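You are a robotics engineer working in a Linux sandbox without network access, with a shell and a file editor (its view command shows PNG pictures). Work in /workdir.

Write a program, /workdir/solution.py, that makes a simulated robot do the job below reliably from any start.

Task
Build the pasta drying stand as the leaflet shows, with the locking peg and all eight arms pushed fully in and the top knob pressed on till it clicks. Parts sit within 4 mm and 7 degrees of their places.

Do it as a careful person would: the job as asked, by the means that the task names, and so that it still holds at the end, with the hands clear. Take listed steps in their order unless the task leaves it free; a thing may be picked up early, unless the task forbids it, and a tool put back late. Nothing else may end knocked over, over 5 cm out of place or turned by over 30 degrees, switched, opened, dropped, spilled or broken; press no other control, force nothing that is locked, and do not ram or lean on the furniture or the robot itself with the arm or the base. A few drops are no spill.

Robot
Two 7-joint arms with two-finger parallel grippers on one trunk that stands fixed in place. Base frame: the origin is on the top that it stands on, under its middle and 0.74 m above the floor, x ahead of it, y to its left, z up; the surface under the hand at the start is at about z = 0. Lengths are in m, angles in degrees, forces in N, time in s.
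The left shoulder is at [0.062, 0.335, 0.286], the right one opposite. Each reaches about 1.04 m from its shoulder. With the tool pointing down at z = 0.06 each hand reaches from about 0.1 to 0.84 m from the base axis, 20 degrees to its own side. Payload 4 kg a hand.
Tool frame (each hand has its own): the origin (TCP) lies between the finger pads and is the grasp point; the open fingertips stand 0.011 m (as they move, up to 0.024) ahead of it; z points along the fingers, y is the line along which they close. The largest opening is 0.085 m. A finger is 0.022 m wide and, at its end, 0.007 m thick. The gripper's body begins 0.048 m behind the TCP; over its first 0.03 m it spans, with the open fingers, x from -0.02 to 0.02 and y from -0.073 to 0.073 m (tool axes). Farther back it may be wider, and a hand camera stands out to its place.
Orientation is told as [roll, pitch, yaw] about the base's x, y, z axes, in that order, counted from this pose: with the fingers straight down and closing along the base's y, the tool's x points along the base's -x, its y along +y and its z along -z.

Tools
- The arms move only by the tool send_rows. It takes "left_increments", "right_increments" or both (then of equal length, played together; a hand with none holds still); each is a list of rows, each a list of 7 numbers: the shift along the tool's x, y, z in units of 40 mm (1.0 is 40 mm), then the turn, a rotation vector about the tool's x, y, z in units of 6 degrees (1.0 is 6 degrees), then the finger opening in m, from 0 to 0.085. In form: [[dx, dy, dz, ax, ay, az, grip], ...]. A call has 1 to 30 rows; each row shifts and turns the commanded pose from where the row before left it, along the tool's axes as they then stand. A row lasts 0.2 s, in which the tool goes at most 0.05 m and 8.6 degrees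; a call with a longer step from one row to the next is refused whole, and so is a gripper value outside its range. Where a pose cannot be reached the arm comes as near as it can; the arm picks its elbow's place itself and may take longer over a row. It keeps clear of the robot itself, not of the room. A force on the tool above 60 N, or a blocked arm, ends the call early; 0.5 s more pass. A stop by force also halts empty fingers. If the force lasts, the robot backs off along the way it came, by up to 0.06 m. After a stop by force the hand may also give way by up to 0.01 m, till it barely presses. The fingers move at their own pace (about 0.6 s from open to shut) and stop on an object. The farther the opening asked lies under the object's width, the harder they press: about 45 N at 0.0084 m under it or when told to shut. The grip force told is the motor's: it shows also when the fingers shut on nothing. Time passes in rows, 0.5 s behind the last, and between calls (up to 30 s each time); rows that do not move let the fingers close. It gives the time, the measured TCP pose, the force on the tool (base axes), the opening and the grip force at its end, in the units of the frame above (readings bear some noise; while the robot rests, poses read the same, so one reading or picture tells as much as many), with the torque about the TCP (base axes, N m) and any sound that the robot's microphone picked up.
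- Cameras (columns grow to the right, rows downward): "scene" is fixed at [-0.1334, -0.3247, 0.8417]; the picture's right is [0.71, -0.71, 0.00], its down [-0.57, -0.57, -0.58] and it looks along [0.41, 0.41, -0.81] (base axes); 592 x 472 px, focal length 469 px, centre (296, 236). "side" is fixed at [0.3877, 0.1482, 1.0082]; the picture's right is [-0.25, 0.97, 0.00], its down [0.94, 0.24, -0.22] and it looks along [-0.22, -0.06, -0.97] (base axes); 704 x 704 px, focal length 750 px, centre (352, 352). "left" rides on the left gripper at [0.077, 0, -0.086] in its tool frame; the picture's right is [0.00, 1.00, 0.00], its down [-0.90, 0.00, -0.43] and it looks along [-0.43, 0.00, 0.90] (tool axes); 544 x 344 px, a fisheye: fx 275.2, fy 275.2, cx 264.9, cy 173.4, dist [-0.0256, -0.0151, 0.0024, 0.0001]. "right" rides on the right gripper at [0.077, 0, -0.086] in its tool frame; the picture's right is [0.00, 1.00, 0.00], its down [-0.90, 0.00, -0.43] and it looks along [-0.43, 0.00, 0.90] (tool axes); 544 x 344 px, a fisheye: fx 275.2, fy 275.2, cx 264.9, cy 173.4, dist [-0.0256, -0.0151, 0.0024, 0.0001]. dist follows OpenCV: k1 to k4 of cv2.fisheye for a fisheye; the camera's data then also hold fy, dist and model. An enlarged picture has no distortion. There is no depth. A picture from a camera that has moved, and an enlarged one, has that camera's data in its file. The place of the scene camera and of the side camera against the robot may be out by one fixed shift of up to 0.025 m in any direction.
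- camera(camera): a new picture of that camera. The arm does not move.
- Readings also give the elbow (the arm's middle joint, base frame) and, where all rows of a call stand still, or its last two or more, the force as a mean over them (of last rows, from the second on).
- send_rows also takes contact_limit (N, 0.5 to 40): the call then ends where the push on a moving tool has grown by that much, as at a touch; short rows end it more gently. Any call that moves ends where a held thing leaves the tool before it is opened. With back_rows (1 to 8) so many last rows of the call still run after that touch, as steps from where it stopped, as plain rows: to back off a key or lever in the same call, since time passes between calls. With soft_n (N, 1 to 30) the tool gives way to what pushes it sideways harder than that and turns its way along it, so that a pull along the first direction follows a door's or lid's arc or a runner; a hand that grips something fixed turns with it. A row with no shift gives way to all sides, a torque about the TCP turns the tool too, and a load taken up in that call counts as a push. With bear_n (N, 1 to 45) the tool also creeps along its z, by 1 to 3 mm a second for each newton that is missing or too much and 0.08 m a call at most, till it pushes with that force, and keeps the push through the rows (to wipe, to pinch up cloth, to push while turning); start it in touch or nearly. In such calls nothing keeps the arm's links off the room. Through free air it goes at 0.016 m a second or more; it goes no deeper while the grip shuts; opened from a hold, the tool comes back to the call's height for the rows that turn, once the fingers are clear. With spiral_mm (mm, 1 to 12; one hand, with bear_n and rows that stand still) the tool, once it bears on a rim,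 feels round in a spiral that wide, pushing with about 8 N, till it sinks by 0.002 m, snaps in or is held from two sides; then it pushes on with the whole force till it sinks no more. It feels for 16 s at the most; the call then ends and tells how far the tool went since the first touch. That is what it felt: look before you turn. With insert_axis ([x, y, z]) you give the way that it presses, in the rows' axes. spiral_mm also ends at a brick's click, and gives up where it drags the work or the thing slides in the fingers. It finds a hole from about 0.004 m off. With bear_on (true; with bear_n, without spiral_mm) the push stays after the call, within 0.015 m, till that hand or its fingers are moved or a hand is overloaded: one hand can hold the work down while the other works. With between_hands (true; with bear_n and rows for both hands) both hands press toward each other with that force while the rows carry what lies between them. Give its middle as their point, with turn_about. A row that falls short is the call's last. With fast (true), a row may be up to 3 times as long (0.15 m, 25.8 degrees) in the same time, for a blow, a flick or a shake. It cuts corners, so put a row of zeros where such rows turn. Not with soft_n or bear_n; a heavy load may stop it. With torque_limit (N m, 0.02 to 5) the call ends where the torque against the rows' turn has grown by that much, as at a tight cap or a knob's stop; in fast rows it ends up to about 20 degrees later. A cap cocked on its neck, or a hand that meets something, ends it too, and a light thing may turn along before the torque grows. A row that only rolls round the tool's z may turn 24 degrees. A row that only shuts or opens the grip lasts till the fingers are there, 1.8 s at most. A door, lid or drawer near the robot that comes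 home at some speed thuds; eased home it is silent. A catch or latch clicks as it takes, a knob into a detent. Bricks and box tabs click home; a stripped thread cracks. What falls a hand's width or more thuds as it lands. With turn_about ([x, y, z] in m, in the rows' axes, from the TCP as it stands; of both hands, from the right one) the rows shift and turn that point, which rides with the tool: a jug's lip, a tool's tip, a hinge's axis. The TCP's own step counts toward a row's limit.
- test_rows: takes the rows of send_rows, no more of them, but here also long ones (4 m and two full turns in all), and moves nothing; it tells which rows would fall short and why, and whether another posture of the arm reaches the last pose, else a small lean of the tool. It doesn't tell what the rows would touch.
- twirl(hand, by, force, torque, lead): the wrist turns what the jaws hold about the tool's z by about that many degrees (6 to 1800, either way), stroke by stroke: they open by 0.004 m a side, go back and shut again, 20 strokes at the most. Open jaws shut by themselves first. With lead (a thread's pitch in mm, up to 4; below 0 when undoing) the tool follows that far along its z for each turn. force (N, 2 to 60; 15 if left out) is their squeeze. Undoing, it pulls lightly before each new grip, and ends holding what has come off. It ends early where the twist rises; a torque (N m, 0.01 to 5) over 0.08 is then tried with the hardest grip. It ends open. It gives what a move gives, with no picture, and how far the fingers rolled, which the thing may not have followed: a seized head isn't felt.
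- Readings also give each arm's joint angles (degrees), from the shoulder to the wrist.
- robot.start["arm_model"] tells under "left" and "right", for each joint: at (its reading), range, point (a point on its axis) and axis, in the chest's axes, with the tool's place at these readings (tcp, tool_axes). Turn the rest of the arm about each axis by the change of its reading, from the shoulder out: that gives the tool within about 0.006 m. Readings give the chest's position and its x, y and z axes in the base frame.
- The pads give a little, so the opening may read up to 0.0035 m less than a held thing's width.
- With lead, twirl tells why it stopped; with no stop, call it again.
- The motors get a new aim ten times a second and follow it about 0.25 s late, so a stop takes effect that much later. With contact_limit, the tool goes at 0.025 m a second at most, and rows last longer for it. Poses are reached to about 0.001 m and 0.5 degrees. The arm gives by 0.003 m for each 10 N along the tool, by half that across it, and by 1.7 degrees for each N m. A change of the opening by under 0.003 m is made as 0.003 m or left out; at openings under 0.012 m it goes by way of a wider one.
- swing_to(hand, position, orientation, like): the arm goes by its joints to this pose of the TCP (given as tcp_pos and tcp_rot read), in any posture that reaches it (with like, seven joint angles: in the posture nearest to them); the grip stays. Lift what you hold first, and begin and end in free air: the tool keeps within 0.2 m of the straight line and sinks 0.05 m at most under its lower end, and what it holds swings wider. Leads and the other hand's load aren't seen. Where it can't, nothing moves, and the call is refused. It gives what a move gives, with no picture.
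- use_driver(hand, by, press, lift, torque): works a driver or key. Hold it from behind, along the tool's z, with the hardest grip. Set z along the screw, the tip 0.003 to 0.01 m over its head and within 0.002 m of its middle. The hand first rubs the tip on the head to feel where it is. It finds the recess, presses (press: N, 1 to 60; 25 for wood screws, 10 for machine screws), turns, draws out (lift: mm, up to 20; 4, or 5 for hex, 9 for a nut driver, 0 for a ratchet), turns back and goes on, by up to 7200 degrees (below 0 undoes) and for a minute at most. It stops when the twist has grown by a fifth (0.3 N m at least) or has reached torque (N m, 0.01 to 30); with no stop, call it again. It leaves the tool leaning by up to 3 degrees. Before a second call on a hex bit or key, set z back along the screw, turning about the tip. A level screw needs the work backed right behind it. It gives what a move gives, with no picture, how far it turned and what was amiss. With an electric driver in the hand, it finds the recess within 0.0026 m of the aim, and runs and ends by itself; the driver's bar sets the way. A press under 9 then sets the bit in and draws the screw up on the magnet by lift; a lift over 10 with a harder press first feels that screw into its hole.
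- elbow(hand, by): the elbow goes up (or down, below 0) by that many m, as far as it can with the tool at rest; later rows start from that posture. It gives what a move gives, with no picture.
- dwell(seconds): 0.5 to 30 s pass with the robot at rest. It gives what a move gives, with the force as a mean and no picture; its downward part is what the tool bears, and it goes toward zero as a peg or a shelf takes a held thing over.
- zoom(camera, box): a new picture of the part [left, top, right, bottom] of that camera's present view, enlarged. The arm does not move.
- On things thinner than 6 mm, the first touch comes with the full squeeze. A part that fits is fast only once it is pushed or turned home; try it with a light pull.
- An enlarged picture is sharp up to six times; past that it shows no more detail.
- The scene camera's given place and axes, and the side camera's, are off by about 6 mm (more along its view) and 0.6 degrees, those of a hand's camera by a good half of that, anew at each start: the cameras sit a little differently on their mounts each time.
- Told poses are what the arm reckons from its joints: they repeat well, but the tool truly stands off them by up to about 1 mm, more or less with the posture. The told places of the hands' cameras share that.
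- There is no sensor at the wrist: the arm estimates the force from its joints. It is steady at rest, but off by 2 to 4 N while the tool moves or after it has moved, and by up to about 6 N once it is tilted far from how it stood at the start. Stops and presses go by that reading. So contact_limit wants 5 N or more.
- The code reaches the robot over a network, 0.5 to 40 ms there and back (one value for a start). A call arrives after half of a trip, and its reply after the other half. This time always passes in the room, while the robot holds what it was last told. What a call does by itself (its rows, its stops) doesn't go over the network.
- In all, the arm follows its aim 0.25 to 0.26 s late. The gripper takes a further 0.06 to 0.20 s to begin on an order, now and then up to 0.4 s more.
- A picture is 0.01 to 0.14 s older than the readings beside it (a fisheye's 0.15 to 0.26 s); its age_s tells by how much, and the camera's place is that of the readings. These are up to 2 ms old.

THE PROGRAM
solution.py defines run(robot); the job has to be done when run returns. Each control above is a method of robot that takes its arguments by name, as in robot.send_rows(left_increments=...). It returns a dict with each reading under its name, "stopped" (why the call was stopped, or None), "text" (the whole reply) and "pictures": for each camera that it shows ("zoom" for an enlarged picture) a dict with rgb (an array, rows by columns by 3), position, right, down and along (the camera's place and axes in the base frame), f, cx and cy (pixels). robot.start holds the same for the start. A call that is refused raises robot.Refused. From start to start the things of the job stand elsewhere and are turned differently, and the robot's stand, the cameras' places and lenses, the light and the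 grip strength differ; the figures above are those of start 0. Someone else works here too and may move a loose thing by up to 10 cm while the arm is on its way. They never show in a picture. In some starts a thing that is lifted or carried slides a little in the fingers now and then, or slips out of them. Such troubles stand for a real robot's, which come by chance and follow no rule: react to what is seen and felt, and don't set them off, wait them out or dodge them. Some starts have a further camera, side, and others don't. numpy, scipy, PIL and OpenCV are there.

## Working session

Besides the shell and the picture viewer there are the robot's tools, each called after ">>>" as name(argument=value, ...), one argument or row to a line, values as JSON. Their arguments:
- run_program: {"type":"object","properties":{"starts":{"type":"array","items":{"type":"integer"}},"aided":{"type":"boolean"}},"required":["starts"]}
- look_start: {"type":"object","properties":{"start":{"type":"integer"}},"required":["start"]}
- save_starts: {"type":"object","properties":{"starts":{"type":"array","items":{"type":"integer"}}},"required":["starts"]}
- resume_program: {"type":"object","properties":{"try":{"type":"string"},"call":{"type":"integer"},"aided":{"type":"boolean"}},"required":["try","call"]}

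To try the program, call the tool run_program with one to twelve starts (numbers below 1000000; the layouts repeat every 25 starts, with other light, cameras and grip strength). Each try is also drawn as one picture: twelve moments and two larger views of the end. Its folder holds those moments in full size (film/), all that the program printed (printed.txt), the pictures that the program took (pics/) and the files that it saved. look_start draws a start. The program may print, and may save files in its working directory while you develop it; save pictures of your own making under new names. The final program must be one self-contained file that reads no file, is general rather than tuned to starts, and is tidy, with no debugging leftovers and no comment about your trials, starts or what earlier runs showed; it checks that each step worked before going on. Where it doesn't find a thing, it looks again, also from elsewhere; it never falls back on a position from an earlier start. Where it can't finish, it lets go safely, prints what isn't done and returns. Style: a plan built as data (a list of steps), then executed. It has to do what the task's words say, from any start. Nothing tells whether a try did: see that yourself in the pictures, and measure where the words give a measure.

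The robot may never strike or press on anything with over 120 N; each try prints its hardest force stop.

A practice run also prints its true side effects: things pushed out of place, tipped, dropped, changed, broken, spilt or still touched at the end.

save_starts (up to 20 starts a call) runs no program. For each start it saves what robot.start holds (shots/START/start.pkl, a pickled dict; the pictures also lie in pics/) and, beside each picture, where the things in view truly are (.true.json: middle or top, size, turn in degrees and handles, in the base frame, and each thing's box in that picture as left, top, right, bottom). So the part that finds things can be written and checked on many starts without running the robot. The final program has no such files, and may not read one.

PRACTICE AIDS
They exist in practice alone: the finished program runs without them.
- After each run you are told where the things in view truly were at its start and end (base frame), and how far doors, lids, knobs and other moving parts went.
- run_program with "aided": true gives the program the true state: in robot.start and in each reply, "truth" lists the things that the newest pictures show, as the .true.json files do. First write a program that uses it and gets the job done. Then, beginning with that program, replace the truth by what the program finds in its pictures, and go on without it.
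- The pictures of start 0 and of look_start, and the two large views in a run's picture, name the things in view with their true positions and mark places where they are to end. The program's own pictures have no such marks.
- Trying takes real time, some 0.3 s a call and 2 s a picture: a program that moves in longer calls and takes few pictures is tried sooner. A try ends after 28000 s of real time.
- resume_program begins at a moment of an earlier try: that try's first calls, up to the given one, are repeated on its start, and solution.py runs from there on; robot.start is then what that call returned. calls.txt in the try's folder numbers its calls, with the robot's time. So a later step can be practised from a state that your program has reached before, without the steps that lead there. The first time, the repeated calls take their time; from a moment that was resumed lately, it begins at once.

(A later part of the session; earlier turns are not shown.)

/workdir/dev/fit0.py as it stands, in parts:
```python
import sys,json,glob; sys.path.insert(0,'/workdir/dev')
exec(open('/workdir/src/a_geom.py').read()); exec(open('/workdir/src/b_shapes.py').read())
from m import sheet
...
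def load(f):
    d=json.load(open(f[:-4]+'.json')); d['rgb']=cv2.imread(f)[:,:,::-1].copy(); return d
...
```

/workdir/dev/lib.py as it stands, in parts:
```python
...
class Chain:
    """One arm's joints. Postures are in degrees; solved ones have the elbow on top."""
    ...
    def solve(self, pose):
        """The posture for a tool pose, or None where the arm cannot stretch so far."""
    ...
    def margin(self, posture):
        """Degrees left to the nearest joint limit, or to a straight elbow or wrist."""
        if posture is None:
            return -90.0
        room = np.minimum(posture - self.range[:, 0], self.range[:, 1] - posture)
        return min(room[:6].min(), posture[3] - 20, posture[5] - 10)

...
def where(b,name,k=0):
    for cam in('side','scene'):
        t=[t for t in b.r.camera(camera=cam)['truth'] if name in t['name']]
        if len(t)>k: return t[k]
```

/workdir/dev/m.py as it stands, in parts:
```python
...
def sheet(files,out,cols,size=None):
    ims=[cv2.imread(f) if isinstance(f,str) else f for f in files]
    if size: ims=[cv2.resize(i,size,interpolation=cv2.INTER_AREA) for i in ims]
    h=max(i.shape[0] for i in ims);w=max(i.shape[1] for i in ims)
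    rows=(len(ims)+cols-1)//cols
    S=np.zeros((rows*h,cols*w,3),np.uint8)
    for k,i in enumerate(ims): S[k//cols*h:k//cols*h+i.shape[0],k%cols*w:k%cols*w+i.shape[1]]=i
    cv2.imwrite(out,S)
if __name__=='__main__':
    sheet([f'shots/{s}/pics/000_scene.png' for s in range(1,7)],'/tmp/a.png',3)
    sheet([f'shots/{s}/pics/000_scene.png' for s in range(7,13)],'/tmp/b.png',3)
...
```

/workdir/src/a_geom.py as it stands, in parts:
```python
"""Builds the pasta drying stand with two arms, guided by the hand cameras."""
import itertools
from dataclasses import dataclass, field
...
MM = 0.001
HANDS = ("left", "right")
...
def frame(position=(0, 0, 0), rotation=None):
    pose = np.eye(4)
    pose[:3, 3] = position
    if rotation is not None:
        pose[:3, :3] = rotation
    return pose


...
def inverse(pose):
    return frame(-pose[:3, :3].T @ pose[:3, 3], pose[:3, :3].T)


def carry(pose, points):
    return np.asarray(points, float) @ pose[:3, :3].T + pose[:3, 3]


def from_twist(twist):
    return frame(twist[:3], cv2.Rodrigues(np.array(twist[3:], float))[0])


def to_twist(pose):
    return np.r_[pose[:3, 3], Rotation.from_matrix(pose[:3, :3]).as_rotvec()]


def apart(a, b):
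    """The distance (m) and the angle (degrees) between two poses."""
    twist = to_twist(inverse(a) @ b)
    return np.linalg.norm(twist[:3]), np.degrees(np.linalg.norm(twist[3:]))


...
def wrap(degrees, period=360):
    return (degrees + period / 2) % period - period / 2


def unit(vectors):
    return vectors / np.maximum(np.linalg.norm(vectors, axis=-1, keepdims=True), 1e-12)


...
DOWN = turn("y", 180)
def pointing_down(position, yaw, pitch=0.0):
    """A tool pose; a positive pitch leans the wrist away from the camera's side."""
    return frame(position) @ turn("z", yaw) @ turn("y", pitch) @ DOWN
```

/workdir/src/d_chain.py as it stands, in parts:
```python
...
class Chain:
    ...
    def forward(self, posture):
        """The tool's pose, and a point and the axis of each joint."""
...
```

>>> run_program(
  starts=[0],
  aided=true,
)

```text
start 0: the program ran to its end; ended at 24 s after 17 calls; force stops 0; side effects: none; picture: runs/014_start0/film.png
truly, at the start (base frame, m): marble base middle [0.302, 0.207, 0.034], turned -83.0 degrees; tall post middle [0.442, 0.336, 0.087], turned -87.0 degrees; locking peg middle [0.212, -0.236, 0.021], turned -174.0 degrees; square hub middle [0.158, 0.294, 0.014], turned -104.0 degrees; drying arm middle [0.183, 0.018, 0.021], turned -174.0 degrees; drying arm middle [0.186, -0.014, 0.021], turned -174.0 degrees; drying arm middle [0.189, -0.046, 0.021], turned -174.0 degrees; drying arm middle [0.193, -0.077, 0.021], turned -174.0 degrees; square hub middle [0.137, 0.417, 0.014], turned -102.0 degrees; drying arm middle [0.196, -0.109, 0.021], turned -174.0 degrees; drying arm middle [0.199, -0.141, 0.021], turned -174.0 degrees; drying arm middle [0.203, -0.173, 0.021], turned -174.0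 degrees; drying arm middle [0.206, -0.205, 0.021], turned -174.0 degrees; short post middle [0.261, 0.349, 0.043], turned -68.0 degrees; noodle wand middle [0.42, 0.434, 0.062], turned -99.0 degrees; top knob middle [0.35, 0.348, 0.014], turned -73.0 degrees
truly, at the end (base frame, m): marble base middle [0.302, 0.207, 0.034], turned -83.0 degrees; tall post middle [0.442, 0.336, 0.087], turned -87.0 degrees; locking peg middle [0.212, -0.236, 0.021], turned -174.0 degrees; square hub middle [0.158, 0.294, 0.014], turned -104.0 degrees; drying arm middle [0.183, 0.018, 0.021], turned -174.0 degrees; drying arm middle [0.186, -0.014, 0.021], turned -174.0 degrees; drying arm middle [0.189, -0.046, 0.021], turned -174.0 degrees; drying arm middle [0.193, -0.077, 0.021], turned -174.0 degrees; square hub middle [0.137, 0.417, 0.014], turned -102.0 degrees; drying arm middle [0.196, -0.109, 0.021], turned -174.0 degrees; drying arm middle [0.199, -0.141, 0.021], turned -174.0 degrees; drying arm middle [0.203, -0.173, 0.021], turned -174.0 degrees; drying arm middle [0.206, -0.205, 0.021], turned -174.0 degrees; short post middle [0.261, 0.349, 0.043], turned -68.0 degrees; noodle wand middle [0.42, 0.434, 0.062], turned -99.0 degrees; top knob middle [0.35, 0.348, 0.014], turned -73.0 degrees
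 r 13.2 [0.3004, 0.2005, 0.3806] [89.8, 0.0, 0.1] F [-0.3, 4.5, -5.2] T [0.57, 0.05, -0.12] op 0.0851 0.2 |  
 r 18.3 [0.2999, 0.2006, 0.3803] [115.2, -89.8, -25.0] F [-0.5, 3.8, -5.6] T [0.64, -0.04, -0.28] op 0.0851 0.1 |  
dict_keys(['at', 'range', 'point', 'axis', 'slides', 'tcp', 'tool_axes']) dict_keys(['position', 'right', 'down', 'along', 'f', 'cx', 'cy', 'fy', 'dist', 'model', 'age_s', 'rgb']) dict_keys(['stopped', 'text', 'time_s', 'left_tcp_pos', 'left_tcp_rot', 'left_wrist_force', 'left_ft_torque', 'left_opening', 'left_finger_force', 'left_joint angles', 'left_elbow', 'right_tcp_pos', 'right_tcp_rot', 'right_wrist_force', 'right_ft_torque', 'right_opening', 'right_finger_force', 'right_joint angles', 'right_elbow', 'chest position', 'chest axes', 'truth', 'pictures', 'arm_model'])
```

```bash
cd /workdir; ls runs/014_start0; cat > dev/grid.py <<'EOF'
import sys,pickle; sys.path.insert(0,'/workdir/dev')
exec(open('/workdir/src/a_geom.py').read())
from m import sheet
ims=[]
for tag in ('y85','x85','x30','x0'):
    z,T=pickle.load(open(f'/workdir/runs/014_start0/{tag}.pkl','rb'))
    C=frame(z['position'],np.c_[z['right'],z['down'],z['along']])
    S=2.5 if tag=='y85' else 2.5
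    zs=np.arange(40,-340,-1/S) if tag in('y85','x85') else np.arange(40,-100,-1/S)
    xs=np.arange(-110,120,1/S)
    Z,X=np.meshgrid(zs,xs,indexing='ij')
    P=np.stack([X,0*X,Z] if tag=='y85' else [0*X,X,Z],-1)*MM
    c=carry(inverse(C)@T,P.reshape(-1,3)); u=(c[:,:2]/c[:,2:]*z['f']+[z['cx'],z['cy']]).reshape(*Z.shape,2).astype(np.float32)
    im=cv2.remap(z['rgb'][:,:,::-1].copy(),u[...,0],u[...,1],cv2.INTER_CUBIC); im=(255*(im/255)**.6).astype(np.uint8)
    for v in range(-100,120,20): k=int((v+110)*S); cv2.line(im,(k,0),(k,2000),(0,255,255) if v==0 else (255,255,0),1); cv2.putText(im,str(v),(k,10),0,.35,(0,0,255))
    for v in range(20,-340,-20): k=int((40-v)*S); cv2.line(im,(0,k),(2000,k),(0,255,255) if v==0 else (255,255,0),1); cv2.putText(im,str(v),(0,k),0,.35,(0,0,255))
    ims.append(im)
    print(z['position'],carry(inverse(T),z['position']))
col=np.vstack(ims[2:]); sheet([ims[0],ims[1],col],'/tmp/a.png',3)
EOF
python3 dev/grid.py
```

```text
calls.txt
film
film.png
pics
printed.txt
solution.py
x0.pkl
x30.pkl
x85.pkl
y85.pkl
[0.3877 0.1482 1.0082] [-0.08850382  0.62735922 -0.05474286]
[0.3877 0.1482 1.0082] [-0.62825124 -0.08563281 -0.05177268]
[0.3877 0.1482 1.0082] [-0.62825136 -0.0857263  -0.05161622]
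[0.3877 0.1482 1.0082] [-0.62807672 -0.08672681 -0.05213638]
```

View /tmp/a.png

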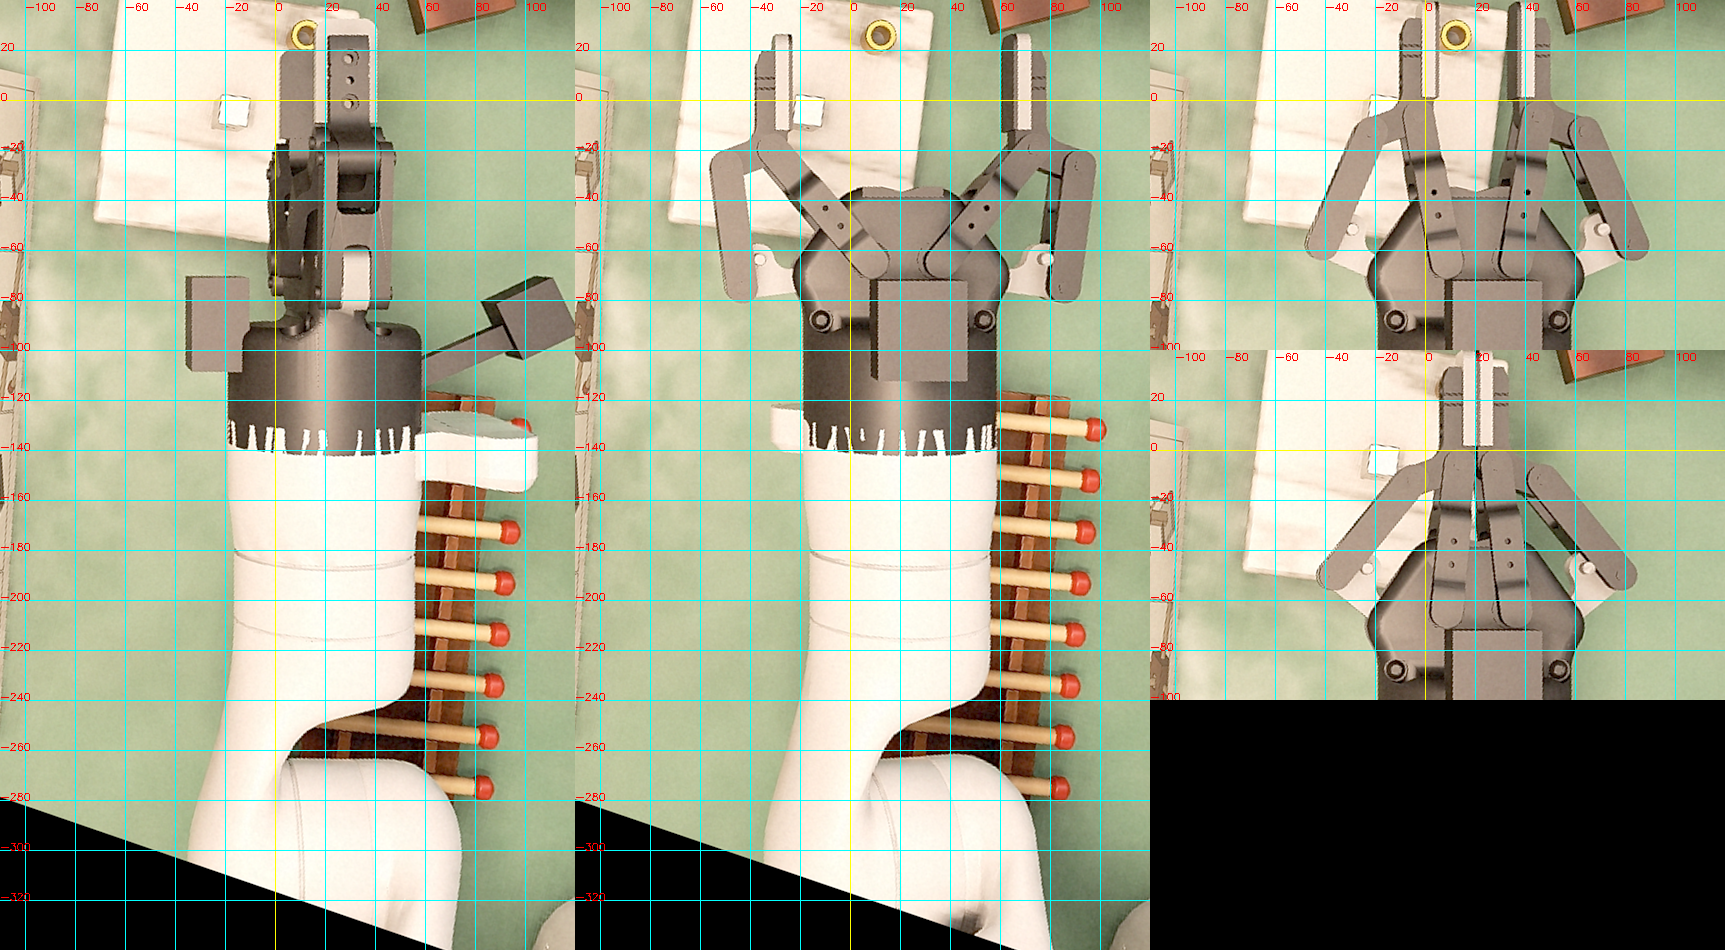

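```bash
cd /workdir; df -h . | tail -1; cat runs/014_start0/calls.txt | cut -c1-200 | head -8; ls runs/014_start0/pics | head; python3 - <<'EOF'
import pickle,numpy as np
exec(open('src/a_geom.py').read())
for s in range(13):
    d=pickle.load(open(f'shots/{s}/start.pkl','rb'))
    out=[]
    for h in HANDS:
        p=d['pictures'][h]; T=frame(d[h+'_tcp_pos'],Rotation.from_euler('xyz',d[h+'_tcp_rot'],degrees=True).as_matrix())@DOWN
        M=inverse(T)@frame(p['position'],np.c_[p['right'],p['down'],p['along']])
        out+=[(M[:3,3]*1000).round(0),M[:3,2].round(2),p['rgb'].shape[:2],round(p['f']),round(p['cx']),round(p['cy']),p.get('model'),d[h+'_tcp_pos']] if h=='left' else [(M[:3,3]*1000).round(0),M[:3,2].round(2),p['rgb'].shape[:2],round(p['f']),d[h+'_tcp_pos']]
    print(s,*out,d['chest position'])
EOF
```

```text
/dev/vda        252G  1.6G   80G   2% /
1 1.3 s send_rows
2 13.2 s swing_to
3 14.3 s send_rows
4 14.3 s camera
5 14.3 s zoom
6 17.2 s send_rows
7 18.3 s send_rows
8 18.3 s camera
000_left.json
000_left.png
000_right.json
000_right.png
000_scene.json
000_scene.png
000_side.json
000_side.png
005_side.json
005_side.png
0 [ 76.  -1. -85.] [-0.43 -0.    0.9 ] (344, 544) 275 265 173 fisheye [0.474, 0.4108, 0.252] [ 77.   0. -86.] [-0.43 -0.    0.9 ] (344, 544) 275 [0.376, -0.0068, 0.2757] [0.0001, -0.0002, 0.2858]
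1 [ 77.  -1. -86.] [-0.43 -0.    0.9 ] (344, 544) 275 265 173 fisheye [0.4379, 0.1404, 0.2593] [ 76.   0. -86.] [-0.43  0.    0.9 ] (344, 544) 275 [0.4986, -0.2166, 0.2999] [0.0002, -0.0002, 0.286]
2 [ 77.  -1. -86.] [-0.43  0.    0.9 ] (344, 544) 275 265 173 fisheye [0.4529, 0.0762, 0.3544] [ 74.  -0. -80.] [-0.43  0.    0.9 ] (344, 544) 275 [0.5241, -0.4548, 0.2521] [-0.0001, -0.0001, 0.2858]
3 [ 76.  -1. -86.] [-0.43 -0.    0.9 ] (344, 544) 275 265 173 fisheye [0.4436, 0.1206, 0.3066] [ 76.  -0. -86.] [-0.43  0.    0.9 ] (344, 544) 275 [0.4587, -0.2915, 0.2575] [-0.0, -0.0001, 0.2857]
4 [ 77.   0. -86.] [-0.43 -0.    0.9 ] (344, 544) 275 265 173 fisheye [0.5374, 0.0796, 0.309] [ 77.  -0. -86.] [-0.43 -0.    0.9 ] (344, 544) 275 [0.423, -0.3405, 0.301] [0.0001, 0.0002, 0.2858]
5 [ 77.  -1. -86.] [-0.43 -0.    0.9 ] (344, 544) 275 265 173 fisheye [0.4293, 0.1655, 0.3456] [ 76.  -1. -85.] [-0.43 -0.    0.9 ] (344, 544) 275 [0.423, -0.1794, 0.3425] [-0.0001, -0.0001, 0.2856]
6 [ 76.  -0. -86.] [-0.43  0.    0.9 ] (344, 544) 275 265 173 fisheye [0.4613, 0.3773, 0.248] [ 77.   0. -86.] [-0.43  0.    0.9 ] (344, 544) 275 [0.3761, -0.0176, 0.2716] [0.0, 0.0001, 0.2859]
7 [ 76.   1. -85.] [-0.43  0.    0.9 ] (344, 544) 275 265 173 fisheye [0.4283, 0.1674, 0.276] [ 77.   0. -86.] [-0.43  0.    0.9 ] (344, 544) 275 [0.4289, -0.1655, 0.2896] [-0.0001, -0.0, 0.2858]
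8 [ 82.  -0. -84.] [-0.43  0.    0.9 ] (344, 544) 275 265 173 fisheye [0.4267, 0.1704, 0.3161] [ 77.  -1. -86.] [-0.43 -0.    0.9 ] (344, 544) 275 [0.498, -0.2964, 0.3142] [0.0, 0.0, 0.2858]
9 [ 76.  -0. -85.] [-0.43 -0.    0.9 ] (344, 544) 275 265 173 fisheye [0.5382, 0.0746, 0.3135] [ 77.   0. -86.] [-0.43 -0.    0.9 ] (344, 544) 275 [0.4547, -0.2976, 0.302] [0.0001, -0.0001, 0.2857]
10 [ 76.  -0. -86.] [-0.43 -0.    0.9 ] (344, 544) 275 265 173 fisheye [0.4296, 0.1643, 0.315] [ 77.   0. -86.] [-0.43 -0.    0.9 ] (344, 544) 275 [0.466, -0.2792, 0.2849] [-0.0001, -0.0, 0.2858]
11 [ 77.   0. -85.] [-0.43 -0.    0.9 ] (344, 544) 275 265 173 fisheye [0.4418, 0.1268, 0.255] [ 77.   0. -86.] [-0.43 -0.    0.9 ] (344, 544) 275 [0.4676, -0.2761, 0.2898] [0.0, 0.0002, 0.2856]
12 [ 77.  -1. -85.] [-0.43 -0.    0.9 ] (344, 544) 275 265 173 fisheye [0.4401, 0.1339, 0.2529] [ 76.  -0. -86.] [-0.43 -0.    0.9 ] (344, 544) 275 [0.4295, -0.1644, 0.3014] [0.0001, -0.0, 0.2858]
```

```bash
cd /workdir; python3 - <<'EOF'
import sys; sys.path.insert(0,'dev')
from m import *
sheet([f'shots/{s}/pics/000_scene.png' for s in range(1,13)],'/tmp/a.png',4,(480,380))
EOF
```

```text
(no output)
```

View /tmp/a.png

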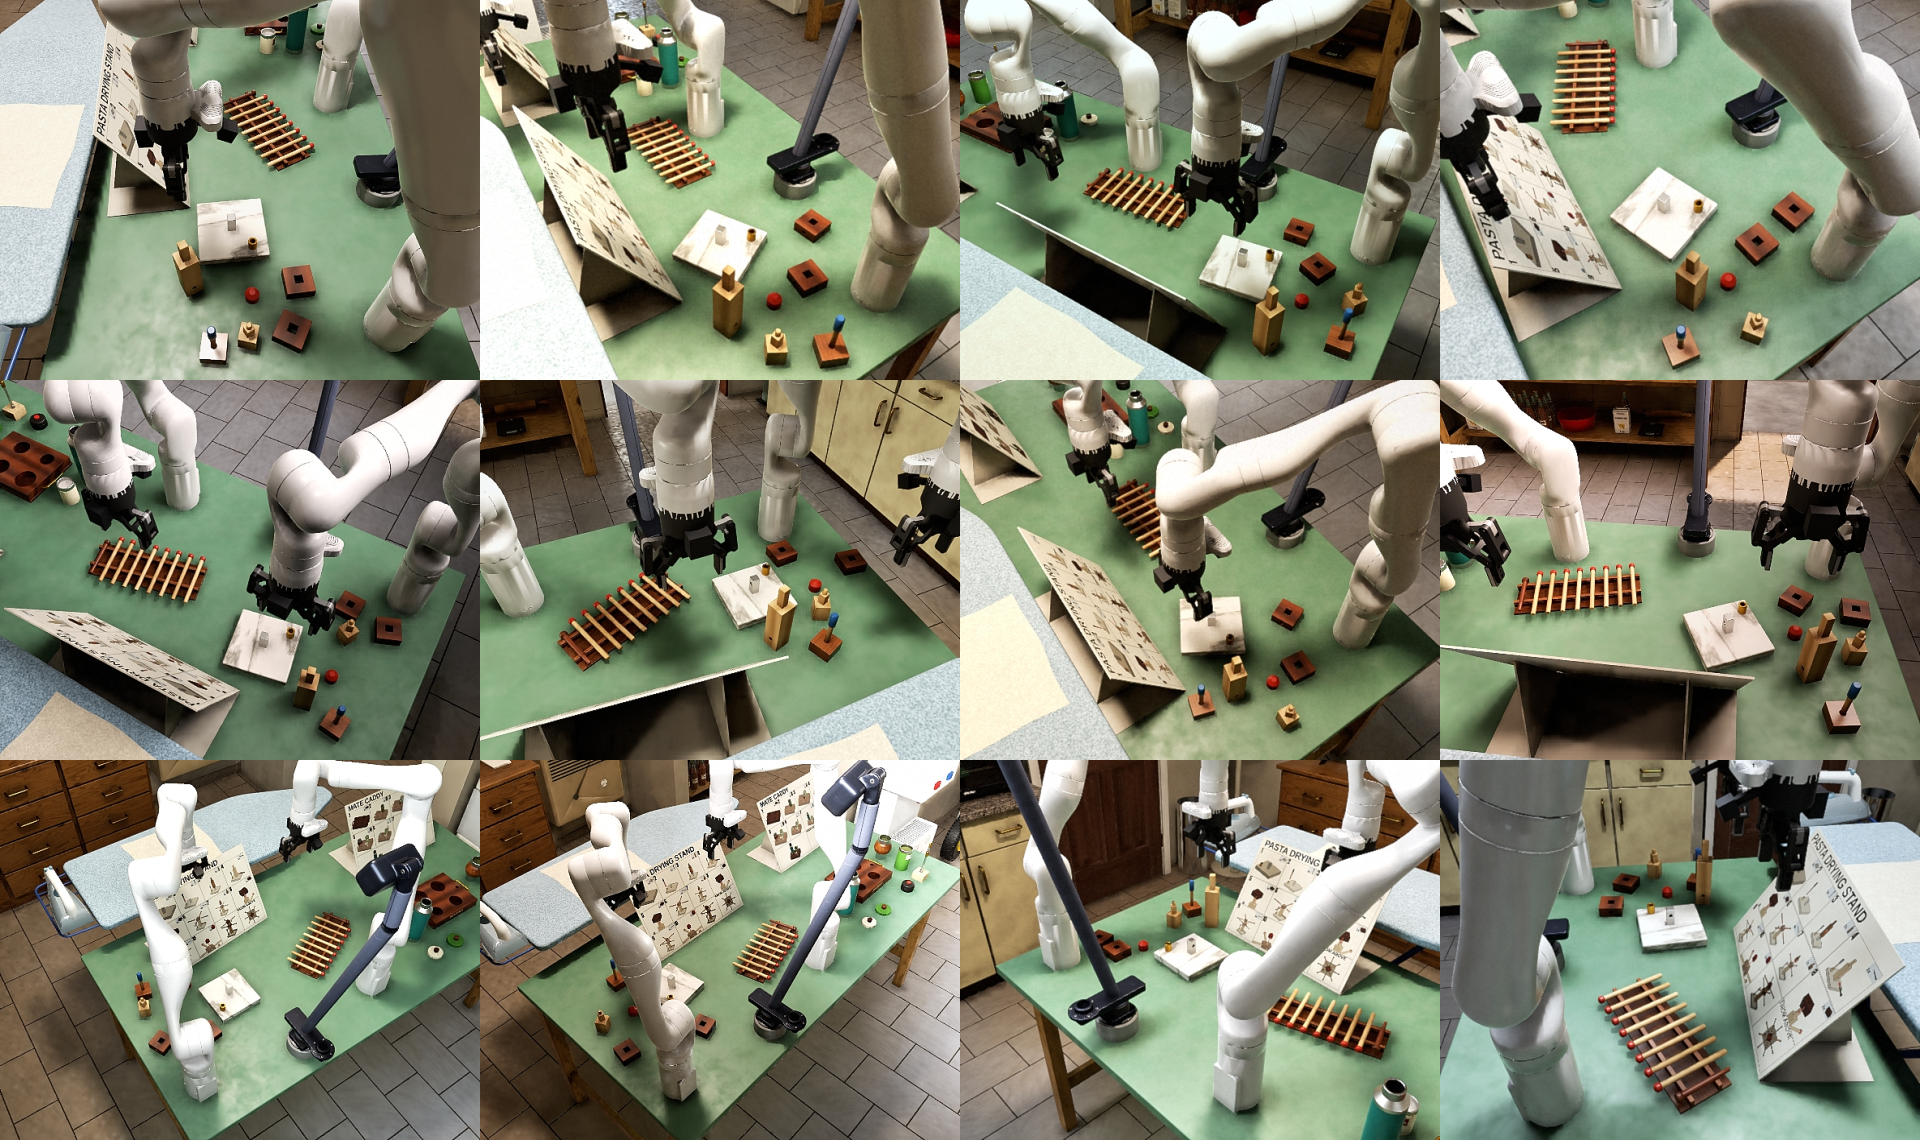

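```bash
cd /workdir; cat > src/c_boxes.py <<'EOF'


# ---------------------------------------------------------------- boxes, for clearance and for sight lines

class Boxes:
    """Oriented boxes, each a pose and three half sizes."""

    def __init__(self, poses=(), halves=()):
        self.poses, self.halves = np.reshape(poses, (-1, 4, 4)), np.reshape(halves, (-1, 3))

    @staticmethod
    def spanning(*spans):
        """Boxes from (x from, x to, y from, y to, z from, z to) in mm."""
        ends = np.reshape(spans, (-1, 3, 2)) * MM
        return Boxes([frame(middle) for middle in ends.mean(2)], np.abs(np.diff(ends)) / 2)

    @staticmethod
    def beam(start, end, radius):
        along = unit(end - start)
        across = unit(np.cross(along, [1e-6, 0, 1]))
        return Boxes(frame((start + end) / 2, np.c_[across, np.cross(along, across), along]),
                     (radius, radius, np.linalg.norm(end - start) / 2 + radius / 2))

    def __add__(self, other):
        return Boxes(np.r_[self.poses, other.poses], np.r_[self.halves, other.halves])

    def __getitem__(self, index):
        return Boxes(self.poses[index], self.halves[index])

    def at(self, pose):
        return Boxes(pose @ self.poses, self.halves)

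    def grown(self, margin):
        return Boxes(self.poses, self.halves + margin)

    def corners(self):
        signs = np.array(list(itertools.product((-1, 1), repeat=3)))
        return (signs * self.halves[:, None]) @ self.poses[:, :3, :3].transpose(0, 2, 1) + self.poses[:, None, :3, 3]

    def gap(self, other, enough=0.06):
        """The least distance to other boxes by separating axes; below zero where they overlap."""
        offsets = other.poses[None, :, :3, 3] - self.poses[:, None, :3, 3]
        rough = np.abs(np.einsum("nmi,mij->nmj", offsets, other.poses[:, :3, :3])) - other.halves
        mine, theirs = np.nonzero(rough.max(2) - np.linalg.norm(self.halves, axis=1)[:, None] < enough)
        if not len(mine):
            return enough
        a, b = self.poses[mine, :3, :3].transpose(0, 2, 1), other.poses[theirs, :3, :3].transpose(0, 2, 1)
        axes = np.concatenate([a, b, unit(np.cross(a[:, :, None], b[:, None]).reshape(-1, 9, 3))], axis=1)
        spans = np.concatenate([a * self.halves[mine, :, None], b * other.halves[theirs, :, None]], axis=1)
        gaps = np.abs(axes @ offsets[mine, theirs, :, None])[..., 0] - np.abs(axes @ spans.transpose(0, 2, 1)).sum(2)
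        return min(enough, np.where(np.abs(axes).sum(2) > 0.5, gaps, -1).max(1).min())

    def crossed(self, points, eye):
        """For each box and point: whether the box lies between the point and the eye."""
        rotations, middles = self.poses[:, :3, :3], self.poses[:, None, :3, 3]
        start = (points - middles) @ rotations
        rate = (eye - middles) @ rotations - start
        rate[np.abs(rate) < 1e-12] = 1e-12
        reach = np.sign(rate) * (self.halves[:, None] - 0.0004)
        enter, leave = ((-reach - start) / rate).max(2), ((reach - start) / rate).min(2)
        return np.maximum(enter, 0) < np.minimum(leave, 1)


WRIST = Boxes.spanning((-37, 37, -37, 37, -260, -100), (-55, -29, -19, 19, -125, -83), (40, 103, -22, 22, -122, -84),
                       (38, 86, -46, 46, -170, -137), (-45, 45, -45, 45, -355, -260))


def fingertip(opening):
    """How far the fingertips stand ahead of the grasp point."""
    return np.interp(opening, (0, 0.03, 0.06, 0.085), (0.0245, 0.0238, 0.019, 0.011))


@functools.lru_cache(maxsize=None)
def jaws(opening):
    """The fingers and the palm in the tool's frame."""
    half, tip = opening / MM / 2, fingertip(opening) / MM
    finger = np.array([(-11, 11, half, half + 7, tip - 40, tip), (-11, 11, half + 7, half + 14, tip - 42, tip - 6),
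                       (-19, 19, half, half + 35, -55, tip - 41)])
    return Boxes.spanning(*finger, *finger * (1, 1, -1, -1, 1, 1), (-19, 19, -74, 74, -100, -48))
EOF
sed -i 's/^import itertools/import functools\nimport itertools/' src/a_geom.py
cat > /tmp/t.py <<'EOF'
import pickle,time
for f in('a_geom','c_boxes','d_chain'): exec(open(f'/workdir/src/{f}.py').read())
d=pickle.load(open('/workdir/shots/1/start.pkl','rb'))
ch={h:Chain(d['arm_model'][h],frame(d['chest position'],np.array(d['chest axes']).T)) for h in HANDS}
np.set_printoptions(precision=2,suppress=True)
for h,p,y,pt in [('left',(.32,.22,.36),0,10),('left',(.30,.42,.36),0,20),('left',(.45,.30,.36),0,25),('left',(.42,.30,.36),180,0),('left',(.3,.52,.36),-70,10),('left',(.3,.12,.36),90,0),('left',(.25,.30,.36),0,20),('left',(.25,.30,.36),0,-10),('left',(.25,.55,.36),0,0),
   ('right',(.3,-.1,.36),0,10),('right',(.33,-.3,.36),0,20),('right',(.3,.0,.36),45,0),('right',(.3,-.45,.36),0,0)]:
    t=time.time(); q=ch[h].solve(pointing_down(p,y,pt)); print(h,p,y,pt,q,round(ch[h].margin(q)),round(time.time()-t,4))
print(pointing_down((0,0,0),0,20))
A=jaws(.03)+WRIST; B=Boxes.spanning(*[(k*20,k*20+10,100,110,0,100) for k in range(40)]); t=time.time()
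for i in range(100): g=A.gap(B)
print(g,(time.time()-t)/100, Boxes.spanning((0,10,0,10,0,10)).gap(Boxes.spanning((15,20,0,10,0,10))))
EOF
python3 /tmp/t.py
```

```text
left (0.32, 0.22, 0.36) 0 10 [ 19.05   2.79   0.    94.79  -3.25  91.86 161.08] 25 0.0016
left (0.3, 0.42, 0.36) 0 20 [ -14.86    6.45    0.     93.29    5.11   99.59 -165.17] 17 0.0007
left (0.45, 0.3, 0.36) 0 25 [  3.11  29.49   0.    62.66  -1.43 112.8  176.6 ] 4 0.0006
left (0.42, 0.3, 0.36) 180 0 [ 4.49  6.6   0.   89.69  0.01 83.7  -4.53] 33 0.0006
left (0.3, 0.52, 0.36) -70 10 [-28.71  -2.48   0.   100.08  10.02  81.   -82.77] 36 0.0007
left (0.3, 0.12, 0.36) 90 0 [40.92  0.86  0.   95.94  0.01 83.19 49.04] 34 0.0006
left (0.25, 0.3, 0.36) 0 20 [  5.48  -1.68   0.   101.9   -1.9   99.68 174.5 ] 17 0.0006
left (0.25, 0.3, 0.36) 0 -10 [ 11.8  -24.61   0.   115.28   2.08  79.53 167.96] 30 0.0007
left (0.25, 0.55, 0.36) 0 0 [ -49.54   -2.95    0.     99.64    0.01   83.29 -130.49] 34 0.0007
right (0.3, -0.1, 0.36) 0 10 [ 37.91   8.35   0.    88.53  -6.12  91.05 142.42] 26 0.0006
right (0.33, -0.3, 0.36) 0 20 [  4.42   9.13   0.    90.15  -1.53 100.67 175.58] 16 0.0006
right (0.3, 0.0, 0.36) 45 0 [ 53.83  13.04   0.    81.79  -0.    85.17 171.19] 32 0.0006
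right (0.3, -0.45, 0.36) 0 0 [ -26.79   -6.04    0.    102.43   -0.     83.62 -153.19] 33 0.0007
[[-0.94  0.   -0.34  0.  ]
 [ 0.    1.    0.    0.  ]
 [ 0.34  0.   -0.94  0.  ]
 [ 0.    0.    0.    1.  ]]
0.048 0.00014704704284667969 0.005
```

```bash
cd /workdir; cat > src/e_view.py <<'EOF'


# ---------------------------------------------------------------- pictures

class View:
    """A picture with its camera's pose, and the boxes of the robot that stand in the way."""

    def __init__(self, picture, pose, cover):
        self.rgb, self.pose, self.cover = picture["rgb"], pose, cover
        self.focal = np.array([picture["f"], picture.get("fy") or picture["f"]])
        self.centre = np.array([picture["cx"], picture["cy"]])
        self.size = np.array(self.rgb.shape[1::-1])
        self.fisheye = picture["dist"] if picture.get("model") == "fisheye" else None

    @property
    def eye(self):
        return self.pose[:3, 3]

    def project(self, points, pose=None):
        pose = self.pose if pose is None else pose
        local = (points - pose[:3, 3]) @ pose[:3, :3]
        if self.fisheye is None:
            return local[..., :2] / np.maximum(local[..., 2:], 1e-4) * self.focal + self.centre
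        aside = np.hypot(local[..., :1], local[..., 1:2]) + 1e-9
        angle = np.arctan2(aside, local[..., 2:])
        bent = angle * np.polyval([*self.fisheye[::-1], 1], np.minimum(angle, 1.4) ** 2)
        return local[..., :2] * bent / aside * self.focal + self.centre

    def within(self, pixels, border=2):
        return ((pixels > border) & (pixels < self.size - border)).all(-1)
EOF
cat > src/f_arm.py <<'EOF'


# ---------------------------------------------------------------- one arm

WIDE = 0.085


def straight(start, goal, step=0.03, degrees=7.0):
    """Evenly spaced poses from after the start up to the goal."""
    twist = to_twist(inverse(start) @ goal)
    distance, angle = apart(start, goal)
    count = max(1, int(np.ceil(max(distance / step, angle / degrees))))
    return [start @ from_twist(twist * k / count) for k in range(1, count + 1)]


def rows_along(start, poses, opening):
    twists = [to_twist(inverse(a) @ b) for a, b in zip([start] + poses, poses)]
    return [[*(twist[:3] / 0.04).tolist(), *(np.degrees(twist[3:]) / 6).tolist(), opening] for twist in twists]


class Arm:
    """Moves one hand and takes pictures with its camera."""

    def __init__(self, robot, name, readings):
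        self.robot, self.name, self.readings = robot, name, readings
        chest = frame(robot.start["chest position"], np.array(robot.start["chest axes"]).T)
        self.chain = Chain(robot.start["arm_model"][name], chest)
        self.opening = WIDE
        picture = robot.start["pictures"][name]
        axes = Rotation.from_matrix(np.c_[picture["right"], picture["down"], picture["along"]]).as_matrix()
        self.mount = inverse(self.pose) @ frame(picture["position"], axes)
        self.lens = View(picture, self.mount, Boxes())
        x, y, _ = self.chain.points[0] / MM
        self.column = Boxes.spanning((x - 48, x + 48, y - 50, y + 50, 0, 335))

    def read(self, what):
        return self.readings[f"{self.name}_{what}"]

    @property
    def pose(self):
        angles = Rotation.from_euler("xyz", self.read("tcp_rot"), degrees=True)
        return frame(self.read("tcp_pos"), angles.as_matrix()) @ DOWN

    @property
    def posture(self):
        return np.array(self.read("joint angles"), float)

    def links(self, posture):
        """The upper arm and the forearm."""
        _, points, _ = self.chain.forward(posture)
        return Boxes.beam(points[1], points[3], 0.05) + Boxes.beam(points[3], points[5], 0.045)

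    def outline(self):
        """The whole arm as it stands."""
        return (jaws(round(self.read("opening"), 3)) + WRIST).at(self.pose) + self.links(self.posture) + self.column

    def follow(self, poses, **options):
        """Goes through the poses; tells why the robot stopped, if it did."""
        rows = rows_along(self.pose, poses, self.opening)
        for first in range(0, len(rows), 30):
            reply = self.robot.send_rows(**{f"{self.name}_increments": rows[first:first + 30]}, **options)
            self.readings.update(reply)
            if reply["stopped"]:
                return reply["stopped"]
        return None

    def rest(self, rows=2, **options):
        return self.follow([self.pose] * rows, **options)

    def sweep(self, start, goal, posture, step):
        """Poses along which the joints turn evenly, so that the wrist never winds up."""
        first, last = self.chain.solve(start), self.chain.solve(goal)
        if first is None or last is None:
            return None
        first[6] = posture[6] + wrap(first[6] - posture[6])
        change = np.abs(last - first)
        count = int(max(change.max() / 7, (change[0] + change[6]) / 7, apart(start, goal)[0] / step)) + 1
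        between = [self.chain.forward(first + (last - first) * k / count)[0] for k in range(1, count)]
        stops = [start, *between, goal]
        return [pose for a, b in zip(stops, stops[1:]) for pose in straight(a, b, 1.3 * step, 8)]
EOF
cat > dev/collect.py <<'EOF'

import pickle
def run(robot):
    readings=dict(robot.start); arms={h:Arm(robot,h,readings) for h in HANDS}
    truth={}
    def take(r):
        for t in r.get('truth',[]): truth[(t['name'],tuple(np.round(t['centre'],2)))]=t
    take(robot.start)
    ST={'left':[((.28,.40,.36),-90,5),((.44,.30,.36),180,0),((.30,.16,.36),90,5)],'right':[((.30,-.36,.36),90,5),((.44,-.20,.36),180,0),((.32,-.06,.36),-90,5)]}
    for a in arms.values():
        p=a.pose.copy(); p[2,3]=max(p[2,3],.36); a.follow(straight(a.pose,p))
    out=[]
    def go(a,T):
        s=a.follow(a.sweep(a.pose,T,a.posture,.035)+[T,T]); print(a.name,s,np.round(apart(a.pose,T),4),a.posture,a.chain.solve(T).round())
    def shot(a,r,key,tag):
        take(r); out.append(dict(hand=a.name,tag=tag,tool=a.pose,mount=a.mount,pic=r['pictures'][key],cover=arms['left'].outline().poses,halves=arms['left'].outline().halves,cover2=arms['right'].outline().poses,halves2=arms['right'].outline().halves))
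    def zoom(a,t):
        c=np.array(t['centre']); r=np.linalg.norm(t['size'])/2*.85+.02
        u=a.lens.project(c,a.pose@a.mount); w=max(45,275*r/np.linalg.norm(c-(a.pose@a.mount)[:3,3]))
        if not a.lens.within(u,20): return
        shot(a,robot.zoom(camera=a.name,box=[int(max(0,u[0]-w)),int(max(0,u[1]-w)),int(min(544,u[0]+w)),int(min(344,u[1]+w))]),'zoom',t['name'])
    go(arms['left'],pointing_down(*ST['left'][0])); go(arms['right'],pointing_down(*ST['right'][0]))
    for h in HANDS:
        a=arms[h]
        for k,s in enumerate(ST[h]):
            if k: go(a,pointing_down(*s))
            shot(a,robot.camera(camera=h),h,'wide')
            for t in list(truth.values()):
                if t['name']=='marble base' and h=='left' or (k==1 and h=='left' and t['name'] in('tall post','short post','square hub','top knob','noodle wand')) or (k==1 and h=='right' and t['name']=='locking peg'): zoom(a,t)
        if h=='left': go(a,pointing_down((.28,.52,.36),-90))
    pickle.dump((out,list(truth.values())),open('survey.pkl','wb'))
EOF
cat src/a_geom.py src/c_boxes.py src/d_chain.py src/e_view.py src/f_arm.py dev/collect.py > solution.py
```

```text
(no output)
```

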